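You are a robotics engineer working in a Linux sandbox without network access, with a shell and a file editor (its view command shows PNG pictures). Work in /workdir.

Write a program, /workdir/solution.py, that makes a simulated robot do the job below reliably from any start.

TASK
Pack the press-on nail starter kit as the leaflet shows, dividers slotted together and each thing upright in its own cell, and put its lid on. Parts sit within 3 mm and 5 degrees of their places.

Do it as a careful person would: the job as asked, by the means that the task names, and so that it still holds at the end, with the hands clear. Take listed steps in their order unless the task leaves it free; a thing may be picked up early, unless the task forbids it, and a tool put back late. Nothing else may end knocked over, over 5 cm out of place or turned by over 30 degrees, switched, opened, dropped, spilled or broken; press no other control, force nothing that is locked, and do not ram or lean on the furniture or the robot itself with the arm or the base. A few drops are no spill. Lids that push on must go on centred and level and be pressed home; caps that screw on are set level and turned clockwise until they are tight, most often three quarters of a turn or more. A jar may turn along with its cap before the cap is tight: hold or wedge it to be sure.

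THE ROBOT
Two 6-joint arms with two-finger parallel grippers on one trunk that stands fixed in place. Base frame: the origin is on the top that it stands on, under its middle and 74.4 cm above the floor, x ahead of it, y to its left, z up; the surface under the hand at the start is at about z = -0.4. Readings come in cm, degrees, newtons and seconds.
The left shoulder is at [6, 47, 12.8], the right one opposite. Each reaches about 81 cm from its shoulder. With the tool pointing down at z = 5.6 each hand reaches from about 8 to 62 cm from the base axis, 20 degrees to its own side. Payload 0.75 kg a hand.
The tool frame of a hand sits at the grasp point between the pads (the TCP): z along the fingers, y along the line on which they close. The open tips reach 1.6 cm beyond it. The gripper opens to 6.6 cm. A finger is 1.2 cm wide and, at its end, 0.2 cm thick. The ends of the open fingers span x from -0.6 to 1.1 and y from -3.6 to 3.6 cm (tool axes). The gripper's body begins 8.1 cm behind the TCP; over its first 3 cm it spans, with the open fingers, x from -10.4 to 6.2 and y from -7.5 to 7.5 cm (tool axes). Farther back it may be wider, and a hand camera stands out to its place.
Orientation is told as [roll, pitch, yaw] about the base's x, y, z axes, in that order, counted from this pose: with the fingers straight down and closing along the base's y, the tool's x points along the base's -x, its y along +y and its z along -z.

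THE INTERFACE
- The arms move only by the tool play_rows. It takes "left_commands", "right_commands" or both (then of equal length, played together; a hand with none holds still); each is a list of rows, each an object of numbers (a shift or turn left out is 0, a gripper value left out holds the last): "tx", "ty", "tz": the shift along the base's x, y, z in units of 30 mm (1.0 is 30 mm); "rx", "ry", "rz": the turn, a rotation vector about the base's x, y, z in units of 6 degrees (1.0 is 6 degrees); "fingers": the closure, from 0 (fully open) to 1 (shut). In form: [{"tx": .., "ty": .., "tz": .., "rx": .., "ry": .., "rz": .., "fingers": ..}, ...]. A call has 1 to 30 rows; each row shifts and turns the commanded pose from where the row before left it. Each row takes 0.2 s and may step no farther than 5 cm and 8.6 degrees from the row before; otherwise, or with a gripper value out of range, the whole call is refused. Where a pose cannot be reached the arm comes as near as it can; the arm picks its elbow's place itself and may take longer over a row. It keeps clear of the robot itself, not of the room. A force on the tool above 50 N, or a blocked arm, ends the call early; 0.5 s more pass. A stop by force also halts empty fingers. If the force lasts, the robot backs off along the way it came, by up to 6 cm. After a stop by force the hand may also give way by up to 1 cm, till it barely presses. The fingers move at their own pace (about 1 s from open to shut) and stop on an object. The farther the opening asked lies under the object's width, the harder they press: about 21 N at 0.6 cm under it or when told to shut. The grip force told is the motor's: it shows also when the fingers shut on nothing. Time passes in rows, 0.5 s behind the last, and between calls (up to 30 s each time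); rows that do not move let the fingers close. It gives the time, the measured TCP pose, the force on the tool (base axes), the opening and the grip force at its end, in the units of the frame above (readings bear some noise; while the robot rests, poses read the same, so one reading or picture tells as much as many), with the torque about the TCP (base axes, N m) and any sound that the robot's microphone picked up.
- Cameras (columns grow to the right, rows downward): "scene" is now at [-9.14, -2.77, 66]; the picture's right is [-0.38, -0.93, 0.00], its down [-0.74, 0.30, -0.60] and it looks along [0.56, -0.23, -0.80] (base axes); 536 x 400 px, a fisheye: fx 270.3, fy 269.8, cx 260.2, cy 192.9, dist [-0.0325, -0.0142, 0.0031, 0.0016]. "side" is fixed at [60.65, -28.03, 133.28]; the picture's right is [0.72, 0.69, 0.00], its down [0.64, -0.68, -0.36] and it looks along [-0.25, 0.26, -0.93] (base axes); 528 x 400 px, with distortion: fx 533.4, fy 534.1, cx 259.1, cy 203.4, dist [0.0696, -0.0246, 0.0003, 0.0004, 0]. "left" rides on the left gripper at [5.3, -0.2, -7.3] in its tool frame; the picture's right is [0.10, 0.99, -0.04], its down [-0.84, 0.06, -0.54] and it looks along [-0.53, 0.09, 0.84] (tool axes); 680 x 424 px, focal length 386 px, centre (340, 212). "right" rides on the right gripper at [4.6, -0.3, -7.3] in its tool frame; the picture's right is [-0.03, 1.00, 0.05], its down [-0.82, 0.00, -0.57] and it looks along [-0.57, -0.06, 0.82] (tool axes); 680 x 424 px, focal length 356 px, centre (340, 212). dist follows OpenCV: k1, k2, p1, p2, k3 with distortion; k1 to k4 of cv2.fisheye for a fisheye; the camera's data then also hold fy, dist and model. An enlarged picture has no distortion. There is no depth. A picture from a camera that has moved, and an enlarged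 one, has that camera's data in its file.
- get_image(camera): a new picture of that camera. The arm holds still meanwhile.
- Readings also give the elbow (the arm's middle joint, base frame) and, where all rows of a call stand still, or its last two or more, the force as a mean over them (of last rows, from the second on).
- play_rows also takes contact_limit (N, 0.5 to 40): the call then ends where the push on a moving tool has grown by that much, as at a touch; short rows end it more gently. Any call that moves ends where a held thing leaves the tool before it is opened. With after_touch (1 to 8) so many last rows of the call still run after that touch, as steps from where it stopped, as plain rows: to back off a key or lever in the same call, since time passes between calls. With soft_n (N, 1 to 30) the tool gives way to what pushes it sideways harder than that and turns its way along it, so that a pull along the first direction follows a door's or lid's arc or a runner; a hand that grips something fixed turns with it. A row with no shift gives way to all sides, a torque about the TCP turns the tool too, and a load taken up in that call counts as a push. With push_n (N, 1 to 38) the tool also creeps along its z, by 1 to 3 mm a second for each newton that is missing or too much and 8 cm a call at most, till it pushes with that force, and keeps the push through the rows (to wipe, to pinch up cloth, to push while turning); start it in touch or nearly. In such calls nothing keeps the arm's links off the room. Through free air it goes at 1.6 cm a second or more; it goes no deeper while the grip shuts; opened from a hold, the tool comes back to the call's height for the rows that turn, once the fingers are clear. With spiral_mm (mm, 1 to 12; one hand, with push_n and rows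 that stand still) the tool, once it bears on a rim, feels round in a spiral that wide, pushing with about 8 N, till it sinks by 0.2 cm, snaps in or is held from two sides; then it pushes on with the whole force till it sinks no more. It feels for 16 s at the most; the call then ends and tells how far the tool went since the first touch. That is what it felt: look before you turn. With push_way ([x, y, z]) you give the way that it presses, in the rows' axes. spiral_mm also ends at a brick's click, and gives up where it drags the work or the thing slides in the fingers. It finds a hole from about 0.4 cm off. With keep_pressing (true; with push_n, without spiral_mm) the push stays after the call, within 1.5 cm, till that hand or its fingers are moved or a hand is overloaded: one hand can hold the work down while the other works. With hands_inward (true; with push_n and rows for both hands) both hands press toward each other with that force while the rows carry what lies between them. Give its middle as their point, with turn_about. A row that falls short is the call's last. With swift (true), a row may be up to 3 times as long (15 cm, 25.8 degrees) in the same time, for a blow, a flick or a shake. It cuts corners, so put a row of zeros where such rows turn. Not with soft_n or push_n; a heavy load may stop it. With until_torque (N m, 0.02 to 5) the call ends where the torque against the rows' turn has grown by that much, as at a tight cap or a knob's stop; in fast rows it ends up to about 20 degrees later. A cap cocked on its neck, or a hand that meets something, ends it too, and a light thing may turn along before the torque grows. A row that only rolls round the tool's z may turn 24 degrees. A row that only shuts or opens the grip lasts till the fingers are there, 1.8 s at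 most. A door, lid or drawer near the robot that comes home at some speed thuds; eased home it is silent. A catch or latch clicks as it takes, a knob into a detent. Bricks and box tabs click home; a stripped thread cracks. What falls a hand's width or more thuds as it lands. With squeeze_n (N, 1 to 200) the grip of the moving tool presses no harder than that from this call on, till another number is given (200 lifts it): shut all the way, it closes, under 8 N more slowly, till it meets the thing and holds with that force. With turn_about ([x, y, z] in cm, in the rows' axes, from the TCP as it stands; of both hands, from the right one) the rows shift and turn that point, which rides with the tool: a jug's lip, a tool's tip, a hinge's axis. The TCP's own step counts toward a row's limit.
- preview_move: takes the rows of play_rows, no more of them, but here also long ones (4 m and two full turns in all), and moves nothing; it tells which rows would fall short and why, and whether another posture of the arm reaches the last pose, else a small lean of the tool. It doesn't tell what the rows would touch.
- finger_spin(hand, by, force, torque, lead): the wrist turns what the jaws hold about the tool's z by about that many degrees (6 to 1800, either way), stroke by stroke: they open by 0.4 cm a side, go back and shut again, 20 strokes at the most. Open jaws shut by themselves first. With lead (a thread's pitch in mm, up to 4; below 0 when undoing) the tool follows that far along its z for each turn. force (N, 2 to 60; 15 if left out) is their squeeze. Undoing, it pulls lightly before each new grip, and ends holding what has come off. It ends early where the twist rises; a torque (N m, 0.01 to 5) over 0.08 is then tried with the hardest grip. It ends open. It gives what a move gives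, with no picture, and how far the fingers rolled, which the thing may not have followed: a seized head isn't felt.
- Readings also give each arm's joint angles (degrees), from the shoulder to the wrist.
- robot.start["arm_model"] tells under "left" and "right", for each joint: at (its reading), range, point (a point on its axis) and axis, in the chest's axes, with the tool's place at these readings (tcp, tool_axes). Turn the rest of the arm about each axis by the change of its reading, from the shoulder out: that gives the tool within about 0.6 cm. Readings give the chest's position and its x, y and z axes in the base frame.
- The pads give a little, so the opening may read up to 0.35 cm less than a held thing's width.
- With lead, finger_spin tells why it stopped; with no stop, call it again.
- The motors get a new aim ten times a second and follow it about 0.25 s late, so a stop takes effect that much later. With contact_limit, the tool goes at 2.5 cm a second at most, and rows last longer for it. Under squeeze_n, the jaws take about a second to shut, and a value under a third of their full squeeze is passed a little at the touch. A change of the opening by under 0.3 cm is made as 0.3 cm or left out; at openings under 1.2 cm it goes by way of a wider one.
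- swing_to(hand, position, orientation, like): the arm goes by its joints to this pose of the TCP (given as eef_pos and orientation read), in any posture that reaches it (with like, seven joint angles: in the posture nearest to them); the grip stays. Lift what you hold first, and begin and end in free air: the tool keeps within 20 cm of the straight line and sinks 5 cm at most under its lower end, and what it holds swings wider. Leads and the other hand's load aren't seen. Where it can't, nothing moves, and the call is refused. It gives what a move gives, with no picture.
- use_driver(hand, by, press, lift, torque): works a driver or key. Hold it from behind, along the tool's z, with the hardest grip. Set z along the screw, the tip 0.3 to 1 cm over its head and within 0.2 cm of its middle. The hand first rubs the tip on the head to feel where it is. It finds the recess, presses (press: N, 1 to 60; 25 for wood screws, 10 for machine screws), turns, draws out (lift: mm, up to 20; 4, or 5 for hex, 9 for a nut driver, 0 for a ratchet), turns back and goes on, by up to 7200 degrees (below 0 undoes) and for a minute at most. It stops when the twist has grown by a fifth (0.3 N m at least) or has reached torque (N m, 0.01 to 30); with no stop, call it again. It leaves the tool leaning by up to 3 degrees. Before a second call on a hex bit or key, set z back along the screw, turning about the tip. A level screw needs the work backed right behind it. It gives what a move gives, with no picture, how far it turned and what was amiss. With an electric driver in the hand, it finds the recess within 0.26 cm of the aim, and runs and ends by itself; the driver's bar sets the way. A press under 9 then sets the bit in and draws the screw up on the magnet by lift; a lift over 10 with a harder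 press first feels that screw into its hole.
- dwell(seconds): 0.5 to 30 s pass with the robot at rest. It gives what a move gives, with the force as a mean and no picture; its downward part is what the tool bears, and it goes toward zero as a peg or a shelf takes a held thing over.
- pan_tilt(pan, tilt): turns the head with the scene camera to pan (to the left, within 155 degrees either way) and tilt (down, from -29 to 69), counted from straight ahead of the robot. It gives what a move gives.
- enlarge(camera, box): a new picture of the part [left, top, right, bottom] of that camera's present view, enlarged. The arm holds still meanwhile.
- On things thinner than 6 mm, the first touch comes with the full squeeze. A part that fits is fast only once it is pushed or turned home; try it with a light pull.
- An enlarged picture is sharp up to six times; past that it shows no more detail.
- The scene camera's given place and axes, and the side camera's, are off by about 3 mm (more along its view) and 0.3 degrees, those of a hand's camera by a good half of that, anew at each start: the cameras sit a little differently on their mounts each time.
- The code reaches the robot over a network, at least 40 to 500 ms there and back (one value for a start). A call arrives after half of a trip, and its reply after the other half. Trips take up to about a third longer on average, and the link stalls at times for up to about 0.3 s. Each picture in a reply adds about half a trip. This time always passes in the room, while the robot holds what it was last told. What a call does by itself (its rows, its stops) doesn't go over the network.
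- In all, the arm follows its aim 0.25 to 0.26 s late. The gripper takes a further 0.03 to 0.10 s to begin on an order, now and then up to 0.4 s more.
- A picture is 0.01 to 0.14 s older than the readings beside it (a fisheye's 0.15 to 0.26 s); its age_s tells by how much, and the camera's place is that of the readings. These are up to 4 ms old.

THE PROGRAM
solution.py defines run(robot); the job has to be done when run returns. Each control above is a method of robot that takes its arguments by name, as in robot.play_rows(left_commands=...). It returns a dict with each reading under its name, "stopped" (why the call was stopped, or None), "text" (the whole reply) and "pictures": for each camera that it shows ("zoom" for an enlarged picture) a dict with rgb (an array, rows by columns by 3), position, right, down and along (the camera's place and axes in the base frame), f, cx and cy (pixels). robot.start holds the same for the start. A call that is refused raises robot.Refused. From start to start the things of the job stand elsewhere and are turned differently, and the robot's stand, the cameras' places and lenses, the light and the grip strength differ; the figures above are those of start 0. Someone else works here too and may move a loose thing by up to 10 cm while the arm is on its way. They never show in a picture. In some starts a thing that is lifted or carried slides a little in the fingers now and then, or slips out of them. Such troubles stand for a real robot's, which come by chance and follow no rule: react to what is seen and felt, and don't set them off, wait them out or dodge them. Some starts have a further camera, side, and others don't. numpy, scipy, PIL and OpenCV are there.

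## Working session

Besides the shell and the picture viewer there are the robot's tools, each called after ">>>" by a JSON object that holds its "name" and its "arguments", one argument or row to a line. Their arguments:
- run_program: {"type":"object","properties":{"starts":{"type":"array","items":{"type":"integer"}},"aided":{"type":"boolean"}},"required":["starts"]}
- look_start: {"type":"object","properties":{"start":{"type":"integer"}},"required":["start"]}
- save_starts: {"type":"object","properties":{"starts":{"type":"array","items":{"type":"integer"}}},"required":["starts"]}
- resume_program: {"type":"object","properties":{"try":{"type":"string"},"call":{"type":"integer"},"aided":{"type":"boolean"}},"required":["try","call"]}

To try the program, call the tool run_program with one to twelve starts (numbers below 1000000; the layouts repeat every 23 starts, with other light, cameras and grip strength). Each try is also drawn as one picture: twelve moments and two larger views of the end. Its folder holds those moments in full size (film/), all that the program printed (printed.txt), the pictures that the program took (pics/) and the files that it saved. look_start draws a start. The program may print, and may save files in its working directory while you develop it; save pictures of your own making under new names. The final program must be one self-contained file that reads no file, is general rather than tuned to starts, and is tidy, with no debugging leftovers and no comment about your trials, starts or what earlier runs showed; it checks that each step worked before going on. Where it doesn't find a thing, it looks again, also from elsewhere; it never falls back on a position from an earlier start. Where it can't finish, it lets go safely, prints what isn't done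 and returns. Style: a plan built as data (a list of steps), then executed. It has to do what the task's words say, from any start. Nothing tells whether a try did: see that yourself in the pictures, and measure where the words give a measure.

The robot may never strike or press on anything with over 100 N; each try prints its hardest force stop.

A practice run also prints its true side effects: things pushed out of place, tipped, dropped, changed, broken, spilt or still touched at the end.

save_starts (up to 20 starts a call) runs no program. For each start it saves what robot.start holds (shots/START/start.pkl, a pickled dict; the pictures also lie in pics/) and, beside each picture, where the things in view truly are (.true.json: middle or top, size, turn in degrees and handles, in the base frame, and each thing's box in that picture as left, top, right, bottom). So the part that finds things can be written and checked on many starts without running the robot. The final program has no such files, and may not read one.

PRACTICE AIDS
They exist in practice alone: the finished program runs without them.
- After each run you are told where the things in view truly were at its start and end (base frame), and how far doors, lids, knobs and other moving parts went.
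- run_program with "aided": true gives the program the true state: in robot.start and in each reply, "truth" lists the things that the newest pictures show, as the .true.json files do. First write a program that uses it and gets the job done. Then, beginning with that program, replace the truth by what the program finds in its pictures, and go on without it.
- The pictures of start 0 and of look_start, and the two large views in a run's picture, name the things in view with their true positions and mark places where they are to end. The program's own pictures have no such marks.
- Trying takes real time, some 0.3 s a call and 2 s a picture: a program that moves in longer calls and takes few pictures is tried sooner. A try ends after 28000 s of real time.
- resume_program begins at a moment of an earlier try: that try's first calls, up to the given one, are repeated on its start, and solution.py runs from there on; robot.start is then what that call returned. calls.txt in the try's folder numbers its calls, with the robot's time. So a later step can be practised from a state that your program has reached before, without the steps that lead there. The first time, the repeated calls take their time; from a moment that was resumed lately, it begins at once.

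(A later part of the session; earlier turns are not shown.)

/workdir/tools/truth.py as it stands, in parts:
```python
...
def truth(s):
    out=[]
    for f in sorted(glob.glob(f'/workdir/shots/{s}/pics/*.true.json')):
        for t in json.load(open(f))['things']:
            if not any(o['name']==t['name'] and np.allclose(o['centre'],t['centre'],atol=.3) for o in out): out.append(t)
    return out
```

```bash
cd /workdir && ls -R src tools | head -60 && ls runs && cat src/10_geometry.py && cat src/30_vision.py
```

```text
src:
10_geometry.py
30_vision.py
dbg.py
ex2.py
ex3.py
ex4.py
ex_base.py

tools:
ba.py
eng.py
ident.py
kin.py
load.py
mont.py
pshapes.py
t1.py
t2.py
t3.py
t4.py
truth.py
002_start1
004_start0
005_start0
006_start1
006_start5
006_start6
006_start8
007_start10
007_start11
007_start12
007_start13
007_start15
007_start16
007_start2
007_start3
007_start4
007_start7
007_start9
"""Packs the press-on nail starter kit.

Every part has a shape model whose edges are fitted to the pictures of the head
and hand cameras. The same fits calibrate the arms, whose readings are off by
millimetres and degrees. Lengths are in cm, angles in radians, poses are 4x4.
"""
import itertools
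from collections import namedtuple

import cv2
import numpy as np
from scipy import ndimage
from scipy.spatial import ConvexHull
from scipy.spatial.transform import Rotation

DEG = np.pi / 180
UP = np.array([0.0, 0.0, 1.0])


# ---------------------------------------------------------------- geometry

def twist(d):
    """The pose given by a shift d[:3] and a rotation vector d[3:]."""
    pose = np.eye(4)
    pose[:3, :3] = cv2.Rodrigues(np.array(d[3:6], float))[0]
    pose[:3, 3] = d[:3]
    return pose


def untwist(pose):
    return np.r_[pose[:3, 3], Rotation.from_matrix(pose[:3, :3]).as_rotvec()]


def at(x=0.0, y=0.0, z=0.0, yaw=0.0):
    return twist([x, y, z, 0, 0, yaw])


def inverse(pose):
    out = np.eye(4)
    out[:3, :3] = pose[:3, :3].T
    out[:3, 3] = -pose[:3, :3].T @ pose[:3, 3]
    return out


def apply(pose, points):
    return np.asarray(points, float) @ pose[:3, :3].T + pose[:3, 3]


def yaw_of(pose):
    return np.arctan2(pose[1, 0], pose[0, 0])


def wrap(angle, period=2 * np.pi):
    return (angle + period / 2) % period - period / 2


def norm(v):
    return np.sqrt(np.sum(np.square(v), axis=-1))


def unit(v):
    return v / np.maximum(norm(v), 1e-9)[..., None]


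class Shape:
    """A union of convex solids, each given as (corner points, material)."""

    def __init__(self, solids, scale=1.0):
        self.solids = [np.array(points, float) * scale for points, _ in solids]
        self.materials = [material for _, material in solids]
        self.points = np.vstack(self.solids)
        planes, edges, first = [], [], 0
        for k, points in enumerate(self.solids):
            hull = ConvexHull(points)
            faces, face = np.unique(hull.equations.round(4) + 0.0, axis=0, return_inverse=True)
            planes.append(faces)
            for i, simplex in enumerate(hull.simplices):
                for corner, j in enumerate(hull.neighbors[i]):
                    if i < j and face[i] != face[j]:
                        edges.append((first + np.delete(simplex, corner), faces[face[[i, j]], :3], k))
            first += len(points)
        most = max(map(len, planes))
        self.planes = np.array([np.vstack([p] + [p[:1]] * (most - len(p))) for p in planes])
        self.ends, self.normals, self.owner = (np.array(column) for column in zip(*edges))
        self.low, self.high = self.points.min(0), self.points.max(0)
        self.middle = (self.low + self.high) / 2
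        self.radius = norm(self.points - self.middle).max()

    def cast(self, origin, rays):
        """Distance, solid and surface normal of each ray's first hit."""
        slope = np.einsum("nk,spk->nsp", rays, self.planes[..., :3], optimize=True) + 1e-12
        reach = -(self.planes[..., :3] @ origin + self.planes[..., 3]) / slope
        entries = np.where(slope < 0, reach, -np.inf)
        enter, leave = entries.max(2), np.where(slope > 0, reach, np.inf).min(2)
        enter = np.where((enter < leave) & (enter > 0), enter, np.inf)
        rows, solid = np.arange(len(rays)), enter.argmin(1)
        return enter[rows, solid], solid, self.planes[solid, entries[rows, solid].argmax(1), :3]

    def distance(self, points):
        """How far each point lies outside the shape, at the least."""
        beyond = np.einsum("nk,spk->nsp", points, self.planes[..., :3], optimize=True)
        return (beyond + self.planes[..., 3]).max(2).min(1)


class Body:
    """A frame, with or without a shape, that may ride on a parent."""

    def __init__(self, pose, shape=None, parent=None, name=""):
        self.pose, self.shape, self.parent, self.name = pose, shape, parent, name

    def world(self):
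        return self.parent.world() @ self.pose if self.parent else self.pose

    def rides_on(self, other):
        return self is other or (self.parent is not None and self.parent.rides_on(other))

    def middle(self):
        return apply(self.world(), self.shape.middle)


# ---------------------------------------------------------------- edge fitting

# From log RGB to (brightness, red against green, yellow against blue). Differences
# of these do not depend on a camera's exposure or colour cast.
TONE = np.array([[0.3, 0.3, 0.3], [0.71, -0.71, 0.0], [0.41, 0.41, -0.82]], np.float32)
SIDE_SHADE = 0.35


def tone(rgb):
    return np.log(np.asarray(rgb, np.float32) + 12) @ TONE.T


class View(Body):
    """A pinhole picture together with the frame of its camera."""

    def __init__(self, picture):
        pose = at(*picture["position"])
        axes = np.array([picture["right"], picture["down"], picture["along"]]).T
        pose[:3, :3] = Rotation.from_matrix(axes).as_matrix()
        super().__init__(pose)
        self.f, self.centre = picture["f"], np.array([picture["cx"], picture["cy"]]) - 0.5
        self.rgb = cv2.GaussianBlur(picture["rgb"].astype(np.float32), (0, 0), 0.7)
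        self.size = np.array(self.rgb.shape[1::-1])
        self.clear = np.ones(self.rgb.shape[:2], np.float32)

    def project(self, points):
        local = apply(inverse(self.world()), points)
        return local[..., :2] / np.maximum(local[..., 2:], 0.2) * self.f + self.centre

    def rays(self, pixels):
        flat = (pixels - self.centre) / self.f
        return unit(np.concatenate([flat, np.ones_like(flat[..., :1])], -1)) @ self.world()[:3, :3].T

    def on_plane(self, pixels, z):
        eye, rays = self.world()[:3, 3], self.rays(pixels)
        return eye + rays * (z - eye[2]) / np.minimum(rays[..., 2:], -0.05)

    def hide(self, points, margin):
        """Marks what lies behind the hull of these points as not to be used."""
        hull = cv2.convexHull(np.clip(self.project(points), -2e4, 2e4).astype(np.int32))
        cv2.fillConvexPoly(self.clear, hull, 0)
        cv2.polylines(self.clear, [hull], True, 0, 2 * int(margin) + 1)


def lookup(image, pixels):
    """Bilinear samples of an image at an array of pixels; 0 outside it."""
    flat = pixels.reshape(-1, 2).astype(np.float32)
    grid = np.resize(flat, (len(flat) // 1000 + 1, 1000, 2))
    values = cv2.remap(image, grid, None, cv2.INTER_LINEAR)
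    return values.reshape(-1, *image.shape[2:])[:len(flat)].reshape(*pixels.shape[:-1], *image.shape[2:])


Edges = namedtuple("Edges", "body edge local along step")


def edge_points(view, body, spacing):
    """Evenly spread points on the outlines and sharp creases of a body's solids."""
    shape, pose = body.shape, body.world()
    eye = apply(inverse(pose), view.world()[:3, 3])
    a, b = shape.points[shape.ends[:, 0]], shape.points[shape.ends[:, 1]]
    facing = (np.einsum("efk,ek->ef", shape.normals, eye - a) > 0).sum(1)
    sharp = (shape.normals[:, 0] * shape.normals[:, 1]).sum(1) < 0.6
    length = norm(b - a) * ((facing == 1) | ((facing == 2) & sharp))
    length *= norm(np.cross(unit(b - a), unit(eye - a)))
    total = np.cumsum(length)
    gap = spacing * norm(eye - shape.middle) / view.f
    marks = np.arange(gap / 2, total[-1], gap)
    edge = np.searchsorted(total, marks)
    share = ((total[edge] - marks) / length[edge])[:, None]
    return edge, b[edge] + (a - b)[edge] * share, unit(b - a)[edge]


def across(view, points, along):
    """Pixels of points on edges, and the edges' normals in the picture."""
    pixels = view.project(points)
    tangent = unit(view.project(points + 0.01 * along) - pixels)
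    return pixels, tangent[:, ::-1] * [1, -1]


def agreement(seen, step):
    """0 to 1: how well a seen step of tone matches the expected one."""
    size, wanted = norm(seen), norm(step)
    cosine = np.maximum((seen * step).sum(-1) / (size * wanted + 1e-6), 0)
    return cosine ** 2 * size ** 2 / (size ** 2 + (0.03 + 0.2 * wanted) ** 2)


class Scene:
    """What stands on the table, and the tones in which it shows."""

    def __init__(self):
        self.bodies = []
        self.table = -0.5
        self.tones = {material: tone(rgb) for material, rgb in COLOURS.items()}
        self.ground = None

    def ground_tone(self, points):
        cells = np.clip((points[:, :2] - MAP_CORNER) / MAP_CELL, 0, np.array(self.ground.shape[1::-1]) - 1)
        return lookup(self.ground, cells)

    def render(self, view, pixels, bodies):
        """Distance and expected tone at these pixels."""
        eye, rays = view.world()[:3, 3], view.rays(pixels)
        depth = np.full(len(rays), np.inf)
        tones = self.ground_tone(view.on_plane(pixels, self.table))
        for body in bodies:
            near = np.flatnonzero(norm(np.cross(rays, body.middle() - eye)) < body.shape.radius)
            if len(near):
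                pose = body.world()
                reach, solid, normal = body.shape.cast(apply(inverse(pose), eye), rays[near] @ pose[:3, :3])
                hit = reach < depth[near]
                shown = np.array([self.tones[m] for m in body.shape.materials])[solid[hit]]
                shown[:, 0] -= SIDE_SHADE * (1 - normal[hit] @ pose[2, :3])
                depth[near[hit]], tones[near[hit]] = reach[hit], shown
        return depth, tones

    def edges(self, view, body, spacing=5.0):
        """The body's edge points that show in a view, with the step of tone across each."""
        edge, local, along = edge_points(view, body, spacing)
        pose = body.world()
        points = apply(pose, local)
        pixels, normal = across(view, points, along @ pose[:3, :3].T)
        keep = np.flatnonzero(lookup(view.clear, pixels) > 0.99)
        sides = np.vstack([pixels[keep] - 1.3 * normal[keep], pixels[keep] + 1.3 * normal[keep]])
        bodies = self.bodies + [body] * (body not in self.bodies)
        depth, tones = self.render(view, sides, bodies)
        beyond = depth.reshape(2, -1) - norm(points[keep] - view.world()[:3, 3])
        step = tones[len(keep):] - tones[:len(keep)]
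        shows = (np.abs(beyond).min(0) < 0.5) & (beyond.min(0) > -0.8) & (norm(step) > 0.1)
        keep = keep[shows]
        return Edges(body, edge[keep], local[keep], along[keep], step[shows])


def placed(view, edges):
    pose = edges.body.world()
    points = apply(pose, edges.local)
    return (points, *across(view, points, edges.along @ pose[:3, :3].T))


def match(view, edges, reach):
    """For each edge point: the best pixel within reach along its normal, the normal, a score."""
    _, pixels, normal = placed(view, edges)
    offsets = np.arange(-int(reach) - 3, int(reach) + 4)
    line = pixels[:, None] + normal[:, None] * offsets[:, None]
    aside = (normal[:, ::-1] * [1.5, -1.5])[:, None]
    rgb = (lookup(view.rgb, line - aside) + lookup(view.rgb, line) + lookup(view.rgb, line + aside)) / 3
    clear = np.minimum(lookup(view.clear, line - aside), lookup(view.clear, line + aside)) > 0.99
    tones = tone(rgb)
    change = rgb[:, 2:] - rgb[:, :-2]
    slope = norm(change - 0.5 * change.mean(2, keepdims=True))
    left, mid, right = slope[:, :-2], slope[:, 1:-1], slope[:, 2:]
    score = agreement(tones[:, 4:] - tones[:, :-4], edges.step[:, None])
    score *= (mid >= left) & (mid > right) & clear[:, 4:] & clear[:, :-4]
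    place = offsets[2:-2] + np.clip(0.5 * (right - left) / np.maximum(2 * mid - left - right, 1e-6), -1, 1)
    best = np.arange(len(pixels)), (score * np.exp(-(place / (reach + 0.5)) ** 2)).argmax(1)
    return pixels + normal * place[best][:, None], normal, score[best]


def support(view, edges, within=1.5):
    """0 to 1 for each edge point: how clearly the picture shows it where it is expected."""
    if not len(edges.local):
        return np.zeros(0)
    found, _, score = match(view, edges, within)
    return score * (norm(found - placed(view, edges)[1]) < within)


def fit(scene, sights, free, reaches=(8, 5, 3, 2), priors=None):
    """Moves the free bodies until the models' edges lie on those in the pictures.

    sights lists (view, body) pairs; free gives for each body the spread of its pose about
    its prior, along and about its own axes. Returns the covariance of each body's pose.
    """
    priors = {body: body.pose for body in free} | (priors or {})
    stiffness = np.concatenate([1 / np.maximum(spread, 1e-5) ** 2 for spread in free.values()])
    normal_matrix = np.diag(stiffness)
    for turn, reach in enumerate(reaches):
        if turn % 2 == 0:
            seen = [(view, scene.edges(view, body)) for view, body in sights]
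        matches = [(view, edges, *match(view, edges, reach)) for view, edges in seen if len(edges.local)]
        for width in (0.7 * reach, 0.5 * reach, 0.35 * reach):
            normal_matrix = np.diag(stiffness)
            pull = stiffness * np.concatenate([untwist(inverse(body.pose) @ priors[body]) for body in free])
            for view, edges, found, normal, score in matches:
                points, pixels, _ = placed(view, edges)
                camera = view.world()
                inward = -((pixels - view.centre) * normal).sum(1, keepdims=True)
                gradient = np.hstack([view.f * normal, inward]) @ camera[:3, :3].T
                gradient /= ((points - camera[:3, 3]) @ camera[:3, 2])[:, None]
                columns = []
                for body in free:
                    sign, pose = edges.body.rides_on(body) - view.rides_on(body), body.world()
                    columns += [sign * gradient @ pose[:3, :3],
                                sign * np.cross(points - pose[:3, 3], gradient) @ pose[:3, :3]]
                jacobian = np.hstack(columns)
                miss = ((found - pixels) * normal).sum(1)
                weight = score / (1 + (miss / width) ** 2) ** 2 / PIXEL_NOISE ** 2
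                normal_matrix += jacobian.T @ (jacobian * weight[:, None])
                pull += jacobian.T @ (weight * miss)
            for body, step in zip(free, np.linalg.solve(normal_matrix, pull).reshape(-1, 6)):
                body.pose = body.pose @ twist(step)
    covariance = np.linalg.inv(normal_matrix)
    return {body: covariance[6 * k:6 * k + 6, 6 * k:6 * k + 6] for k, body in enumerate(free)}


def slopes(view, blur):
    """The change of tone to the right and downward at each pixel, scaled to a step's height."""
    tones = cv2.GaussianBlur(tone(view.rgb), (0, 0), blur)
    clear = cv2.erode(view.clear, np.ones((2 * int(blur) + 3,) * 2, np.uint8), borderValue=0)
    down, right = np.gradient(tones, axis=(0, 1))
    return np.stack([right, down], 2) * (2.8 * blur * clear)[..., None, None]


def shifted_scores(slope_map, pixels, normal, step, shifts):
    """Mean agreement of edge points with a picture, for each shift of them all."""
    spots = np.rint(pixels + shifts[:, None]).astype(int)
    height, width = slope_map.shape[:2]
    there = slope_map[np.clip(spots[..., 1], 0, height - 1), np.clip(spots[..., 0], 0, width - 1)]
    normal = normal.astype(np.float32)
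    return agreement(there[:, :, 0] * normal[:, :1] + there[:, :, 1] * normal[:, 1:], step).mean(1)


def square_grid(reach, pitch):
    line = pitch * np.arange(-int(reach / pitch), int(reach / pitch) + 1)
    return np.stack(np.meshgrid(line, line), -1).reshape(-1, 2)


def swivel(scene, view, bodies, angle):
    """Turns a hand camera's tool, by up to an angle, to where the bodies' edges agree best."""
    slope_map = slopes(view, 2.5)
    seen = [scene.edges(view, body, 12) for body in bodies]
    _, pixels, normal = (np.vstack(column) for column in zip(*[placed(view, edges) for edges in seen]))
    step = np.vstack([edges.step for edges in seen])
    shifts = square_grid(angle * view.f, 4)
    best = (0, np.zeros(3))
    for roll in np.unique(square_grid(angle, 1.5 * DEG)) if len(step) else []:
        spin = at(yaw=roll)[:2, :2]
        scores = shifted_scores(slope_map, (pixels - view.centre) @ spin.T + view.centre,
                                normal @ spin.T, step, shifts)
        if scores.max() > best[0]:
            right, down = shifts[scores.argmax()] / view.f
            best = (scores.max(), [0.9 * down, -0.9 * right, -roll])
    view.parent.pose = view.world() @ twist([0, 0, 0, *best[1]]) @ inverse(view.pose)
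```

```bash
cd /workdir && cat tools/pshapes.py tools/eng.py tools/kin.py tools/load.py tools/truth.py src/dbg.py; cat par.json 2>/dev/null || cat tools/par.json
```

```text
import numpy as np, itertools
PIXEL_NOISE=1.5; MAP_CORNER=np.array([0.,-60]); MAP_CELL=.5
COLOURS={'pink':(215,150,175),'rib':(200,185,175),'cream':(215,210,200),'plum':(125,62,105),'lid':(225,170,185),'ribbon':(145,65,110),
 'red':(205,45,52),'yellow':(220,190,60),'orange':(235,115,45),'green':(60,155,70),'black':(48,46,50),'blue':(55,100,195),'teal':(50,165,165),'purple':(135,62,185),'finger':(40,38,38)}
def block(x,y,z,m): return (list(itertools.product(x,y,z)),m)
def frame(x,y,w,z,m,wy=None):
    wy=w if wy is None else wy
    return [block((-x,x),(s*y,s*(y-wy)),z,m) for s in(1,-1)]+[block((s*x,s*(x-w)),(wy-y,y-wy),z,m) for s in(1,-1)]
def prism(xz,y,m): return ([(x,v,z) for x,z in xz for v in y],m)
def box(L=9.5,W=4.9,H=6.6,wall=.35,floor=.3,pitch=4.6,gap=.2,rib=.55,top=3.5,ch=.5,chw=.15,out=.5):
    S=frame(L,W,wall,(0,H),'pink')+[block((wall-L,L-wall),(wall-W,W-wall),(0,floor),'pink')]
    prof=[(gap,floor),(rib,floor),(rib,top),(gap+chw,top),(gap,top-ch)]
    for s,t in itertools.product((1,-1),repeat=2):
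        S+=[prism([(c*pitch+s*a,z) for a,z in prof],(t*(W-wall),t*(W-wall-out)),'rib') for c in(-1,0,1)]
        S+=[([(t*x,s*a,z) for a,z in prof for x in(L-wall,L-wall-out)],'rib')]
    return S
def long(L=9.03,T=.11,H=3.2,pitch=4.6,gap=.17,slot=1.6,ch=.3,chw=.15):
    S=[block((-L,L),(-T,T),(0,slot),'plum')]
    side=lambda c,s:[(c+s*gap,slot),(c+s*gap,H-ch),(c+s*(gap+chw),H)]
    for s in(1,-1):
        S+=[prism(side(0,s)+side(s*pitch,-s),(-T,T),'plum'),prism(side(s*pitch,s)+[(s*L,slot),(s*L,H)],(-T,T),'plum')]
    return S
def short(L=4.43,T=.11,H=3.2,gap=.17,slot=1.6):
    return [block((-L,L),(-T,T),(slot,H),'cream')]+[block((s*gap,s*L),(-T,T),(0,slot),'cream') for s in(1,-1)]
def tier(L=9.5,W=4.9,H=3.1,wall=.35,foot=.4,floor=.7,bar=.6,bart=3.0,px=8.3,py=2.8,pad=1.3,ins=.45):
    return frame(L,W,wall,(foot,H),'cream')+[block((ins-L,L-ins),(ins-W,W-ins),(0,floor),'cream'),block((-bar,bar),(wall-W,W-wall),(floor,bart),'plum')]+frame(L-wall,W-wall,L-wall-px,(floor,pad),'plum',W-wall-py)
def lid(L=9.9,W=5.3,H=2.2,rb=.7,kx=.6,ky=.85,kt=3.9,bx=3.1,by=1.3,by0=.6,bt=3.4):
    S=[block((-L,L),(-W,W),(0,H),'lid'),block((-L,L),(-rb,rb),(H,H+.02),'ribbon'),block((-rb,rb),(-W,W),(H,H+.02),'ribbon'),block((-kx,kx),(-ky,ky),(H,kt),'ribbon')]
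    for s in(1,-1): S+=[([(s*x,t*y,z) for x,y in((kx,by0),(bx-.4,by),(bx,by-.3)) for t in(1,-1) for z in(H,bt)],'ribbon')]
    return S
def case(m='red',L=3.7,W=2.6,H=1.9,wall=.4,bed=1.3):
    return frame(L,W,wall,(0,H),m)+[block((wall-L,L-wall),(wall-W,W-wall),(0,bed),'cream')]
def rnd(rz,m): return ([(r*np.cos(a),r*np.sin(a),z) for r,z in rz for a in np.arange(20)*np.pi/10],m)
def bottle(m='red',R=1.5,body=2.8,neck=3.5,cap=.7,H=5.5,nr=.7):
    return [rnd([(R,0),(R,body)],m),rnd([(R,body),(nr,neck)],m),rnd([(cap,neck),(cap,H)],m)]
def buffer(a=1.4,H=5.5): return [block((-a,a),(-a,a),(0,H),'orange')]
def finger(s=1,tip=1.6,x0=-.35,x1=.6,t=.2,X0=-.95,X1=1.6,T=1.3):
    return [([(x,s*y,tip) for x in(x0,x1) for y in(0,t)]+[(x,s*y,-3) for x in(X0,X1) for y in(0,T)],'finger')]
BOT={'mini glue bottle':('red',1.5),'mini oil bottle':('yellow',1.55),'mini lotion bottle':('green',1.7),'base coat bottle':('black',1.6),'top coat bottle':('blue',1.6),'mini remover bottle':('teal',1.7),'glitter vial':('purple',1.45)}
import sys; sys.path.insert(0,'/workdir/tools')
from load import *; from mont import mont; from kin import Kin,J6; from pshapes import *; from truth import truth
for f in('10_geometry','30_vision'): exec(open(f'/workdir/src/{f}.py').read())
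np.set_printoptions(precision=2,suppress=True,linewidth=200,sign=' ',floatmode='fixed')
def ground(scene,v):
    g=np.stack(np.meshgrid(np.arange(0,80,.5),np.arange(-60,60,.5),[scene.table]),-1)[:,:,0]
    rgb=lookup(v.rgb,np.clip(v.project(g),0,v.size-1))
    scene.ground=tone(cv2.medianBlur(rgb.astype('u1'),15))
def draw(scene,v,bodies,sc=1):
    im=cv2.resize(v.rgb[:,:,::-1].astype('u1'),None,fx=sc,fy=sc)
    for b in bodies:
        e=scene.edges(v,b); s=support(v,e)
        for p,q in zip(placed(v,e)[1],s): cv2.circle(im,tuple(int(x) for x in np.rint(((p+.5)*sc-.5)*8)),8,(0,255,0) if q>.3 else (255,0,0),-1,cv2.LINE_AA,3)
    return im
def toolpose(r,h):
    T=at(*r[h+'_eef_pos']); T[:3,:3]=Rotation.from_euler('xyz',r[h+'_orientation'],degrees=True).as_matrix()@np.diag([-1.,1,-1]); return T
def handview(start,h,r,p):
    mount=inverse(toolpose(start,h))@View({**start['pictures'][h],'rgb':np.zeros((4,4,3))}).pose
    v=View(p); tool=Body(v.pose@inverse(mount)); v.pose=mount; v.parent=tool; v.read=tool.pose.copy(); w=r[h+'_gripper_width']; v.w=w; v.q=np.radians(r[h+'_joint angles'])[J6]; v.h=h
    for s in(1,-1):
        F=np.array(finger(s)[0][0])+[0,s*w/2,0]
        v.hide(apply(tool.pose,F),10); v.hide(apply(tool.pose,np.array(block((-1.2,2.1),(0,s*3.5),(-2.8,-6),0)[0])+[0,s*w/2,0]),10)
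    return v
import numpy as np
from scipy.spatial.transform import Rotation as Rot
DOWN=np.diag([-1.,1,-1])
J6=[0,1,3,4,5,6]
class Kin:
    def __init__(s,start,h):
        m=start['arm_model'][h]; C=np.array(start['chest axes']).T; c=np.array(start['chest position'])
        s.h=h
        s.q0=np.radians(m['at'])[J6]; s.pt=np.array(m['point'])[J6]@C.T+c; s.ax=np.array(m['axis'])[J6]@C.T
        s.ax/=np.linalg.norm(s.ax,axis=1)[:,None]
        s.p0=C@m['tcp']+c; s.R0=Rot.from_matrix(C@np.array(m['tool_axes']).T).as_matrix()
    def fk(s,q):
        R=np.eye(3);t=np.zeros(3);A=[];P=[]
        for a,p,d in zip(s.ax,s.pt,q-s.q0):
            A.append(R@a);P.append(R@p+t)
            r=Rot.from_rotvec(a*d).as_matrix(); t=t+R@(p-r@p); R=R@r
        p=R@s.p0+t; A=np.array(A);P=np.array(P)
        return p,R@s.R0,np.vstack([np.cross(A,p-P).T,A.T])
    def ik(s,p,R,q):
        for i in range(30):
            a,b,J=s.fk(q); e=np.r_[p-a,Rot.from_matrix(R@b.T).as_rotvec()]
            if np.abs(e).max()<1e-6: break
            q=q+np.clip(np.linalg.solve(J,e),-.3,.3)
        return q
    def pose(s,r):
        return np.array(r[s.h+'_eef_pos']),Rot.from_euler('xyz',r[s.h+'_orientation'],degrees=True).as_matrix()@DOWN
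import pickle,glob,cv2,re,numpy as np,os
def load(d):
    """returns log and list of (call index, camera, reply, picture dict with rgb)"""
    log=pickle.load(open(d+'/log.pkl','rb'))
    fs=[f for f in glob.glob(d+'/pics/*.png') if not os.path.basename(f).startswith('000_')]
    fs.sort(key=lambda f:int(os.path.basename(f).split('_')[0]))
    out=[];k=0;last=log[0][2]
    for i,(n,kw,r) in enumerate(log):
        if 'left_eef_pos' in r: last=r
        if i and r.get('pictures'):
            for c,p in r['pictures'].items():
                if k>=len(fs): break
                p=dict(p); p['file']=fs[k]; p['rgb']=cv2.imread(fs[k])[:,:,::-1].copy(); k+=1
                out.append((i,kw.get('camera')+('+' if n=='enlarge' else ''),{**last,**r},p))
    return log,out
import json,glob,pickle,numpy as np
def truth(s):
    out=[]
    for f in sorted(glob.glob(f'/workdir/shots/{s}/pics/*.true.json')):
        for t in json.load(open(f))['things']:
            if not any(o['name']==t['name'] and np.allclose(o['centre'],t['centre'],atol=.3) for o in out): out.append(t)
    return out

# ---- development wrapper: logs every call
import pickle as _pk, time as _tm
class _Rec:
    def __init__(s, robot):
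        s._r=robot; s.Refused=robot.Refused; s.start=robot.start; s.log=[('start',{},s._strip(robot.start))]; s.t0=_tm.time()
    def _strip(s,r):
        d={k:v for k,v in r.items() if k!='pictures'}
        d['pictures']={c:{a:b for a,b in p.items() if a!='rgb'} for c,p in r.get('pictures',{}).items()}
        return d
    def __getattr__(s,name):
        f=getattr(s._r,name)
        def g(**kw):
            try: r=f(**kw)
            except s.Refused as e:
                s.log.append((name,kw,{'refused':str(e)})); raise
            d=s._strip(r); d['wall']=_tm.time()-s.t0
            s.log.append((name,kw,d)); return r
        return g
_run=run
def run(robot):
    rec=_Rec(robot)
    try: _run(rec)
    finally:
        _pk.dump(rec.log,open('log.pkl','wb')); print('wall',round(_tm.time()-rec.t0),'calls',len(rec.log))
{"box": {"L": 9.5, "W": 4.894294702380873, "H": 6.5559151634335375, "wall": 0.3891281228605012, "floor": 0.36094821088351153, "pitch": 4.602433159137646, "gap": 0.18340269508567167, "rib": 0.5809531508584131, "top": 3.5560548317601737, "ch": 0.5669559274205278, "chw": 0.1840944335084877, "out": 0.39977023932423456}, "long": {"L": 9.01877893296481, "T": 0.1256781123136697, "H": 3.165720186720435, "pitch": 4.605804084224712, "gap": 0.189833432785681, "slot": 1.5072217074219403, "ch": 0.3210378699998614, "chw": 0.13442665762303743}, "short": {"L": 4.421254982749429, "T": 0.13314842646944108, "H": 3.1384712366248384, "gap": 0.192085454096448, "slot": 1.6009273654742342}, "tier": {"L": 9.508883332885734, "W": 4.9064750297700535, "H": 2.9986022545544313, "wall": 0.4010580618608474, "foot": 0.4, "floor": 0.7473064532536846, "bar": 0.6956427688953811, "bart": 2.99752590049723, "px": 8.40465495577988, "py": 2.756466038630977, "pad": 1.3915016829938915, "ins": 0.45},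 "lid": {"L": 9.899413995124657, "W": 5.302661594357326, "H": 2.0639249394475736, "rb": 0.9050472489425988, "kx": 0.7788052535020416, "ky": 0.9116341552986467, "kt": 3.7731683121361077, "bx": 3.5190668750984755, "by": 1.407252330094962, "by0": 0.6024393584460868, "bt": 3.1644887793837078}, "case": {"L": 3.6929543991809313, "W": 2.5944992102891833, "H": 1.8313796070765072, "wall": 0.48081972213871954, "bed": 1.4273786117944378}, "orange": {"a": 1.3720679309079493, "H": 5.370903351949376}, "red": {"R": 1.4503558695834757, "body": 2.6175093191821373, "neck": 3.2162522472958033, "cap": 0.673689422356256, "H": 5.378456802290274, "nr": 0.7899786602698259}, "yellow": {"R": 1.5166473107177412, "body": 2.6078449906148324, "neck": 3.227123568011359, "cap": 0.7799175902522949, "H": 5.386728046431654, "nr": 0.7028986294726375}, "green": {"R": 1.6493598408397154, "body": 2.6364346700150563, "neck": 3.2243377251028167, "cap": 0.8706977276548116, "H": 5.390258668854332, "nr": 0.7}, "black": {"R": 1.5347935708156737, "body": 2.6560438789278358, "neck": 3.2082663190701233, "cap": 0.7120614186176091, "H": 5.39865836189595, "nr": 0.7}, "blue": {"R": 1.542860391748179, "body": 2.6262734577743125, "neck": 3.2119653428445316, "cap": 0.7210390814458654, "H": 5.398340070643591, "nr": 0.7}, "teal": {"R": 1.6432358132099463, "body": 2.624902203523023, "neck": 3.2189391078418312, "cap": 0.7719315189624265, "H": 5.383678073662765, "nr": 0.7}, "purple": {"R": 1.4147303365836132, "body": 2.6211093849496914, "neck": 3.2177708490469303, "cap": 0.8758800744390962, "H": 5.375539609724175, "nr": 0.8459243074442118}}
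```

```bash
cd /workdir && cat src/ex4.py; cat tools/ident.py; ls runs/007_start2 runs/007_start2/pics; cat tools/mont.py; python3 -c "
import sys; sys.path.insert(0,'tools')
from truth import truth
for t in truth(2): print({k:v for k,v in t.items() if k!='box'})
"
```

```text
J6=[0,1,3,4,5,6]
class Kin:
    def __init__(s,start,h):
        m=start['arm_model'][h]; C=np.array(start['chest axes']).T; c=np.array(start['chest position'])
        s.q0=np.radians(m['at'])[J6]; s.pt=np.array(m['point'])[J6]@C.T+c; s.ax=np.array(m['axis'])[J6]@C.T
        s.ax/=np.linalg.norm(s.ax,axis=1)[:,None]
        s.p0=C@m['tcp']+c; s.R0=Rot.from_matrix(C@np.array(m['tool_axes']).T).as_matrix()
    def fk(s,q):
        R=np.eye(3);t=np.zeros(3);A=[];P=[]
        for a,p,d in zip(s.ax,s.pt,q-s.q0):
            A.append(R@a);P.append(R@p+t)
            r=Rot.from_rotvec(a*d).as_matrix(); t=t+R@(p-r@p); R=R@r
        p=R@s.p0+t; A=np.array(A);P=np.array(P)
        return p,R@s.R0,np.vstack([np.cross(A,p-P).T,A.T])
    def ik(s,p,R,q):
        for i in range(30):
            a,b,J=s.fk(q); e=np.r_[p-a,Rot.from_matrix(R@b.T).as_rotvec()]
            if np.abs(e).max()<1e-6: break
            q=q+np.clip(np.linalg.solve(J,e),-.3,.3)
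        return q
def run(robot):
    A=L,R=Arm(robot,'left'),Arm(robot,'right')
    rng=np.random.default_rng(int(robot.start['pictures']['left']['f']*10))
    for a,sg in zip(A,(1,-1)):
        a.K=Kin(robot.start,a.h); a.sg=sg; a.cR=DOWN; a.cp=a.p+[.2,-.3*sg,.8]; a.qc=a.K.ik(a.cp,a.cR,a.K.q0)
    def play(Q,n=None,hold=0):
        n=n or int(max(np.abs(q-a.qc).max() for q,a in zip(Q,A))/np.radians(3.2))+1
        rows={}
        for a,q in zip(A,Q):
            rows[a.h+'_commands']=rr=[]
            for k in range(1,n+1):
                p,Rm,_=a.K.fk(a.qc+(q-a.qc)*k/n); rr.append(dict(zip(['tx','ty','tz','rx','ry','rz'],map(float,np.r_[(p-a.cp)/3,Rot.from_matrix(Rm@a.cR.T).as_rotvec(degrees=True)/6])))); a.cp,a.cR=p,Rm
            rr+=[{'tx':0.}]*hold; a.qc=q
        for i in range(0,n+hold,30):
            r=robot.play_rows(**{k:v[i:i+30] for k,v in rows.items()})
        for a in A: a.read(r)
    def target(a,rad,az,z,yaw,tilt):
        az=np.radians(az); q=np.radians([np.degrees(az),10,80,0,90,np.degrees(az)+yaw])
        return a.K.ik(np.array([6+rad*np.cos(az),a.sg*(47-rad*np.sin(az)),z]),tool(yaw*a.sg,tilt),q)
    play([target(a,20,5,30,0,0) for a in A])
    robot.pan_tilt(pan=0,tilt=55)
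    p=robot.get_image(camera='scene')['pictures']['scene']
    zoom(robot,p,[36,0,0],180)
    for x,w in((22,80),(52,72)):
        for y in(29,-2,-33): zoom(robot,p,[x,y*(1 if x<30 else 1.0),3],w)
    for k in range(4):
        T=[(rng.uniform(28,56),rng.uniform(55,72) if (k%2==0)==(a is L) else rng.uniform(-5,15),rng.uniform(14,19),rng.uniform(-110,20),rng.choice([0,0,20])) for a in A]
        try: play([target(a,*t) for a,t in zip(A,T)])
        except robot.Refused as e: print(e); return
        for i in range(7):
            d=np.radians([.4,.9,.7,.15,.25,.35])*2+np.radians(rng.uniform(.3,1.2,6)); q0=[target(a,*t) for a,t in zip(A,T)]
            if i==0: S=[rng.choice([-1,1],6) for a in A]
            else: S=[s*rng.choice([-1,-1,-1,1],6) for s in S]
            play([q+d*s/2 for q,s in zip(q0,S)],n=2,hold=i%2*2)
        play([a.qc for a in A],n=3)
import sys,pickle; sys.path.insert(0,'tools')
from kin import *
np.set_printoptions(precision=2,suppress=True,linewidth=200,sign=' ',floatmode='fixed')
def series(path,h,off=(0,0,0)):
    log=pickle.load(open(path,'rb'))
    K=Kin(log[0][2],h); cp,cR=K.pose(log[0][2]); cR=DOWN; cp=cp+off
    out=[]
    for i,(n,kw,r) in enumerate(log):
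        if n!='play_rows' or h+'_commands' not in kw: continue
        for row in kw[h+'_commands']:
            cp=cp+3*np.array([row.get(k,0) for k in('tx','ty','tz')]); cR=Rot.from_rotvec(6*np.array([row.get(k,0) for k in('rx','ry','rz')]),degrees=True).as_matrix()@cR
        qr=np.radians(r[h+'_joint angles'])[J6]; p,R=K.pose(r)
        q=K.ik(p,R,qr); qc=K.ik(cp,cR,qr)
        out.append((i,np.degrees(q),np.degrees(qc),np.array(r[h+'_wrist_force']),cp-p))
    return out
if __name__=='__main__':
    for i,q,qc,F,d in series('runs/005_start0/log.pkl','left',(0.2,-0.3,0.8)): print(i,q,qc-q,F)
runs/007_start2:
calls.txt
film
film.png
log.pkl
pics
printed.txt
solution.py

runs/007_start2/pics:
000_left.json
000_left.png
000_right.json
000_right.png
000_scene.json
000_scene.png
000_side.json
000_side.png
004_scene.json
004_scene.png
005_zoom.json
005_zoom.png
006_zoom.json
006_zoom.png
007_zoom.json
007_zoom.png
008_zoom.json
008_zoom.png
009_zoom.json
009_zoom.png
010_zoom.json
010_zoom.png
011_zoom.json
011_zoom.png
import sys,cv2,numpy as np
def mont(ims,cols,scale=1.0,labels=None):
    ims=[cv2.resize(i,None,fx=scale,fy=scale,interpolation=cv2.INTER_AREA if scale<1 else cv2.INTER_CUBIC) for i in ims]
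    h=max(i.shape[0] for i in ims); w=max(i.shape[1] for i in ims)
    rows=(len(ims)+cols-1)//cols
    out=np.zeros((rows*h,cols*w,3),np.uint8)
    for k,i in enumerate(ims):
        out[k//cols*h:k//cols*h+i.shape[0],k%cols*w:k%cols*w+i.shape[1]]=i
        if labels:
            cv2.putText(out,str(labels[k]),(k%cols*w+4,k//cols*h+14),0,.45,(0,0,0),3)
            cv2.putText(out,str(labels[k]),(k%cols*w+4,k//cols*h+14),0,.45,(0,255,255),1)
    return out
if __name__=='__main__':
    cols=int(sys.argv[1]); sc=float(sys.argv[2]); fs=sys.argv[3:]
    cv2.imwrite('/workdir/pics/m.png',mont([cv2.imread(f) for f in fs],cols,sc,[f.split('/')[-1][:-4] for f in fs]))
{'name': 'starter kit box', 'centre': [34.3, -2.4, 2.7], 'size': [18.1, 9.4, 6.3], 'yaw': -77.0, 'tilt': 0, 'foot_top_z': [-0.4, 5.9]}
{'name': 'long divider', 'centre': [16.8, 17.9, 1.7], 'size': [17.2, 0.2, 3.1], 'yaw': 102.0, 'tilt': 0, 'foot_top_z': [0.2, 3.2]}
{'name': 'short divider', 'centre': [22.1, 14.6, 1.7], 'size': [8.5, 0.2, 3.1], 'yaw': 102.0, 'tilt': 0, 'foot_top_z': [0.2, 3.2]}
{'name': 'upper tier', 'centre': [30.1, -32.3, 1.7], 'size': [18.1, 9.4, 3.0], 'yaw': 106.0, 'tilt': 0, 'foot_top_z': [0.2, 3.1]}
{'name': 'short divider', 'centre': [24.1, 26.7, 1.7], 'size': [8.5, 0.2, 3.1], 'yaw': -78.0, 'tilt': 0, 'foot_top_z': [0.2, 3.2]}
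{'name': 'short divider', 'centre': [26.5, 15.5, 1.7], 'size': [8.5, 0.2, 3.1], 'yaw': 102.0, 'tilt': 0, 'foot_top_z': [0.2, 3.2]}
{'name': 'bow lid', 'centre': [43.1, -26.6, 2.0], 'size': [18.9, 10.1, 3.7], 'yaw': -86.0, 'tilt': 0, 'foot_top_z': [0.2, 3.9]}
{'name': 'mini glue bottle', 'centre': [39.3, 15.3, 2.8], 'size': [2.9, 2.9, 5.2], 'yaw': -78.0, 'tilt': 0, 'foot_top_z': [0.2, 5.4]}
{'name': 'mini oil bottle', 'centre': [31.6, 25.3, 2.8], 'size': [3.0, 3.0, 5.2], 'yaw': -73.0, 'tilt': 0, 'foot_top_z': [0.2, 5.4]}
{'name': 'mini buffer block', 'centre': [33.9, 13.5, 2.8], 'size': [2.7, 2.7, 5.2], 'yaw': -84.0, 'tilt': 0, 'foot_top_z': [0.2, 5.4]}
{'name': 'mini lotion bottle', 'centre': [35.5, 33.2, 2.8], 'size': [3.2, 3.2, 5.2], 'yaw': -78.0, 'tilt': 0, 'foot_top_z': [0.2, 5.4]}
{'name': 'base coat bottle', 'centre': [37.0, 19.7, 2.8], 'size': [3.1, 3.1, 5.2], 'yaw': 137.0, 'tilt': 0, 'foot_top_z': [0.2, 5.4]}
{'name': 'top coat bottle', 'centre': [29.1, 31.8, 2.8], 'size': [3.1, 3.1, 5.2], 'yaw': -78.0, 'tilt': 0, 'foot_top_z': [0.2, 5.4]}
{'name': 'mini remover bottle', 'centre': [30.2, 20.1, 2.8], 'size': [3.2, 3.2, 5.2], 'yaw': -7.0, 'tilt': 0, 'foot_top_z': [0.2, 5.4]}
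{'name': 'glitter vial', 'centre': [48.7, 28.0, 2.2], 'size': [2.8, 2.8, 5.2], 'yaw': 113.0, 'tilt': 0, 'foot_top_z': [-0.4, 4.8]}
{'name': 'nail case', 'centre': [19.6, -1.7, 1.1], 'size': [7.1, 5.0, 1.8], 'yaw': 101.0, 'tilt': 0, 'foot_top_z': [0.2, 2.1]}
```

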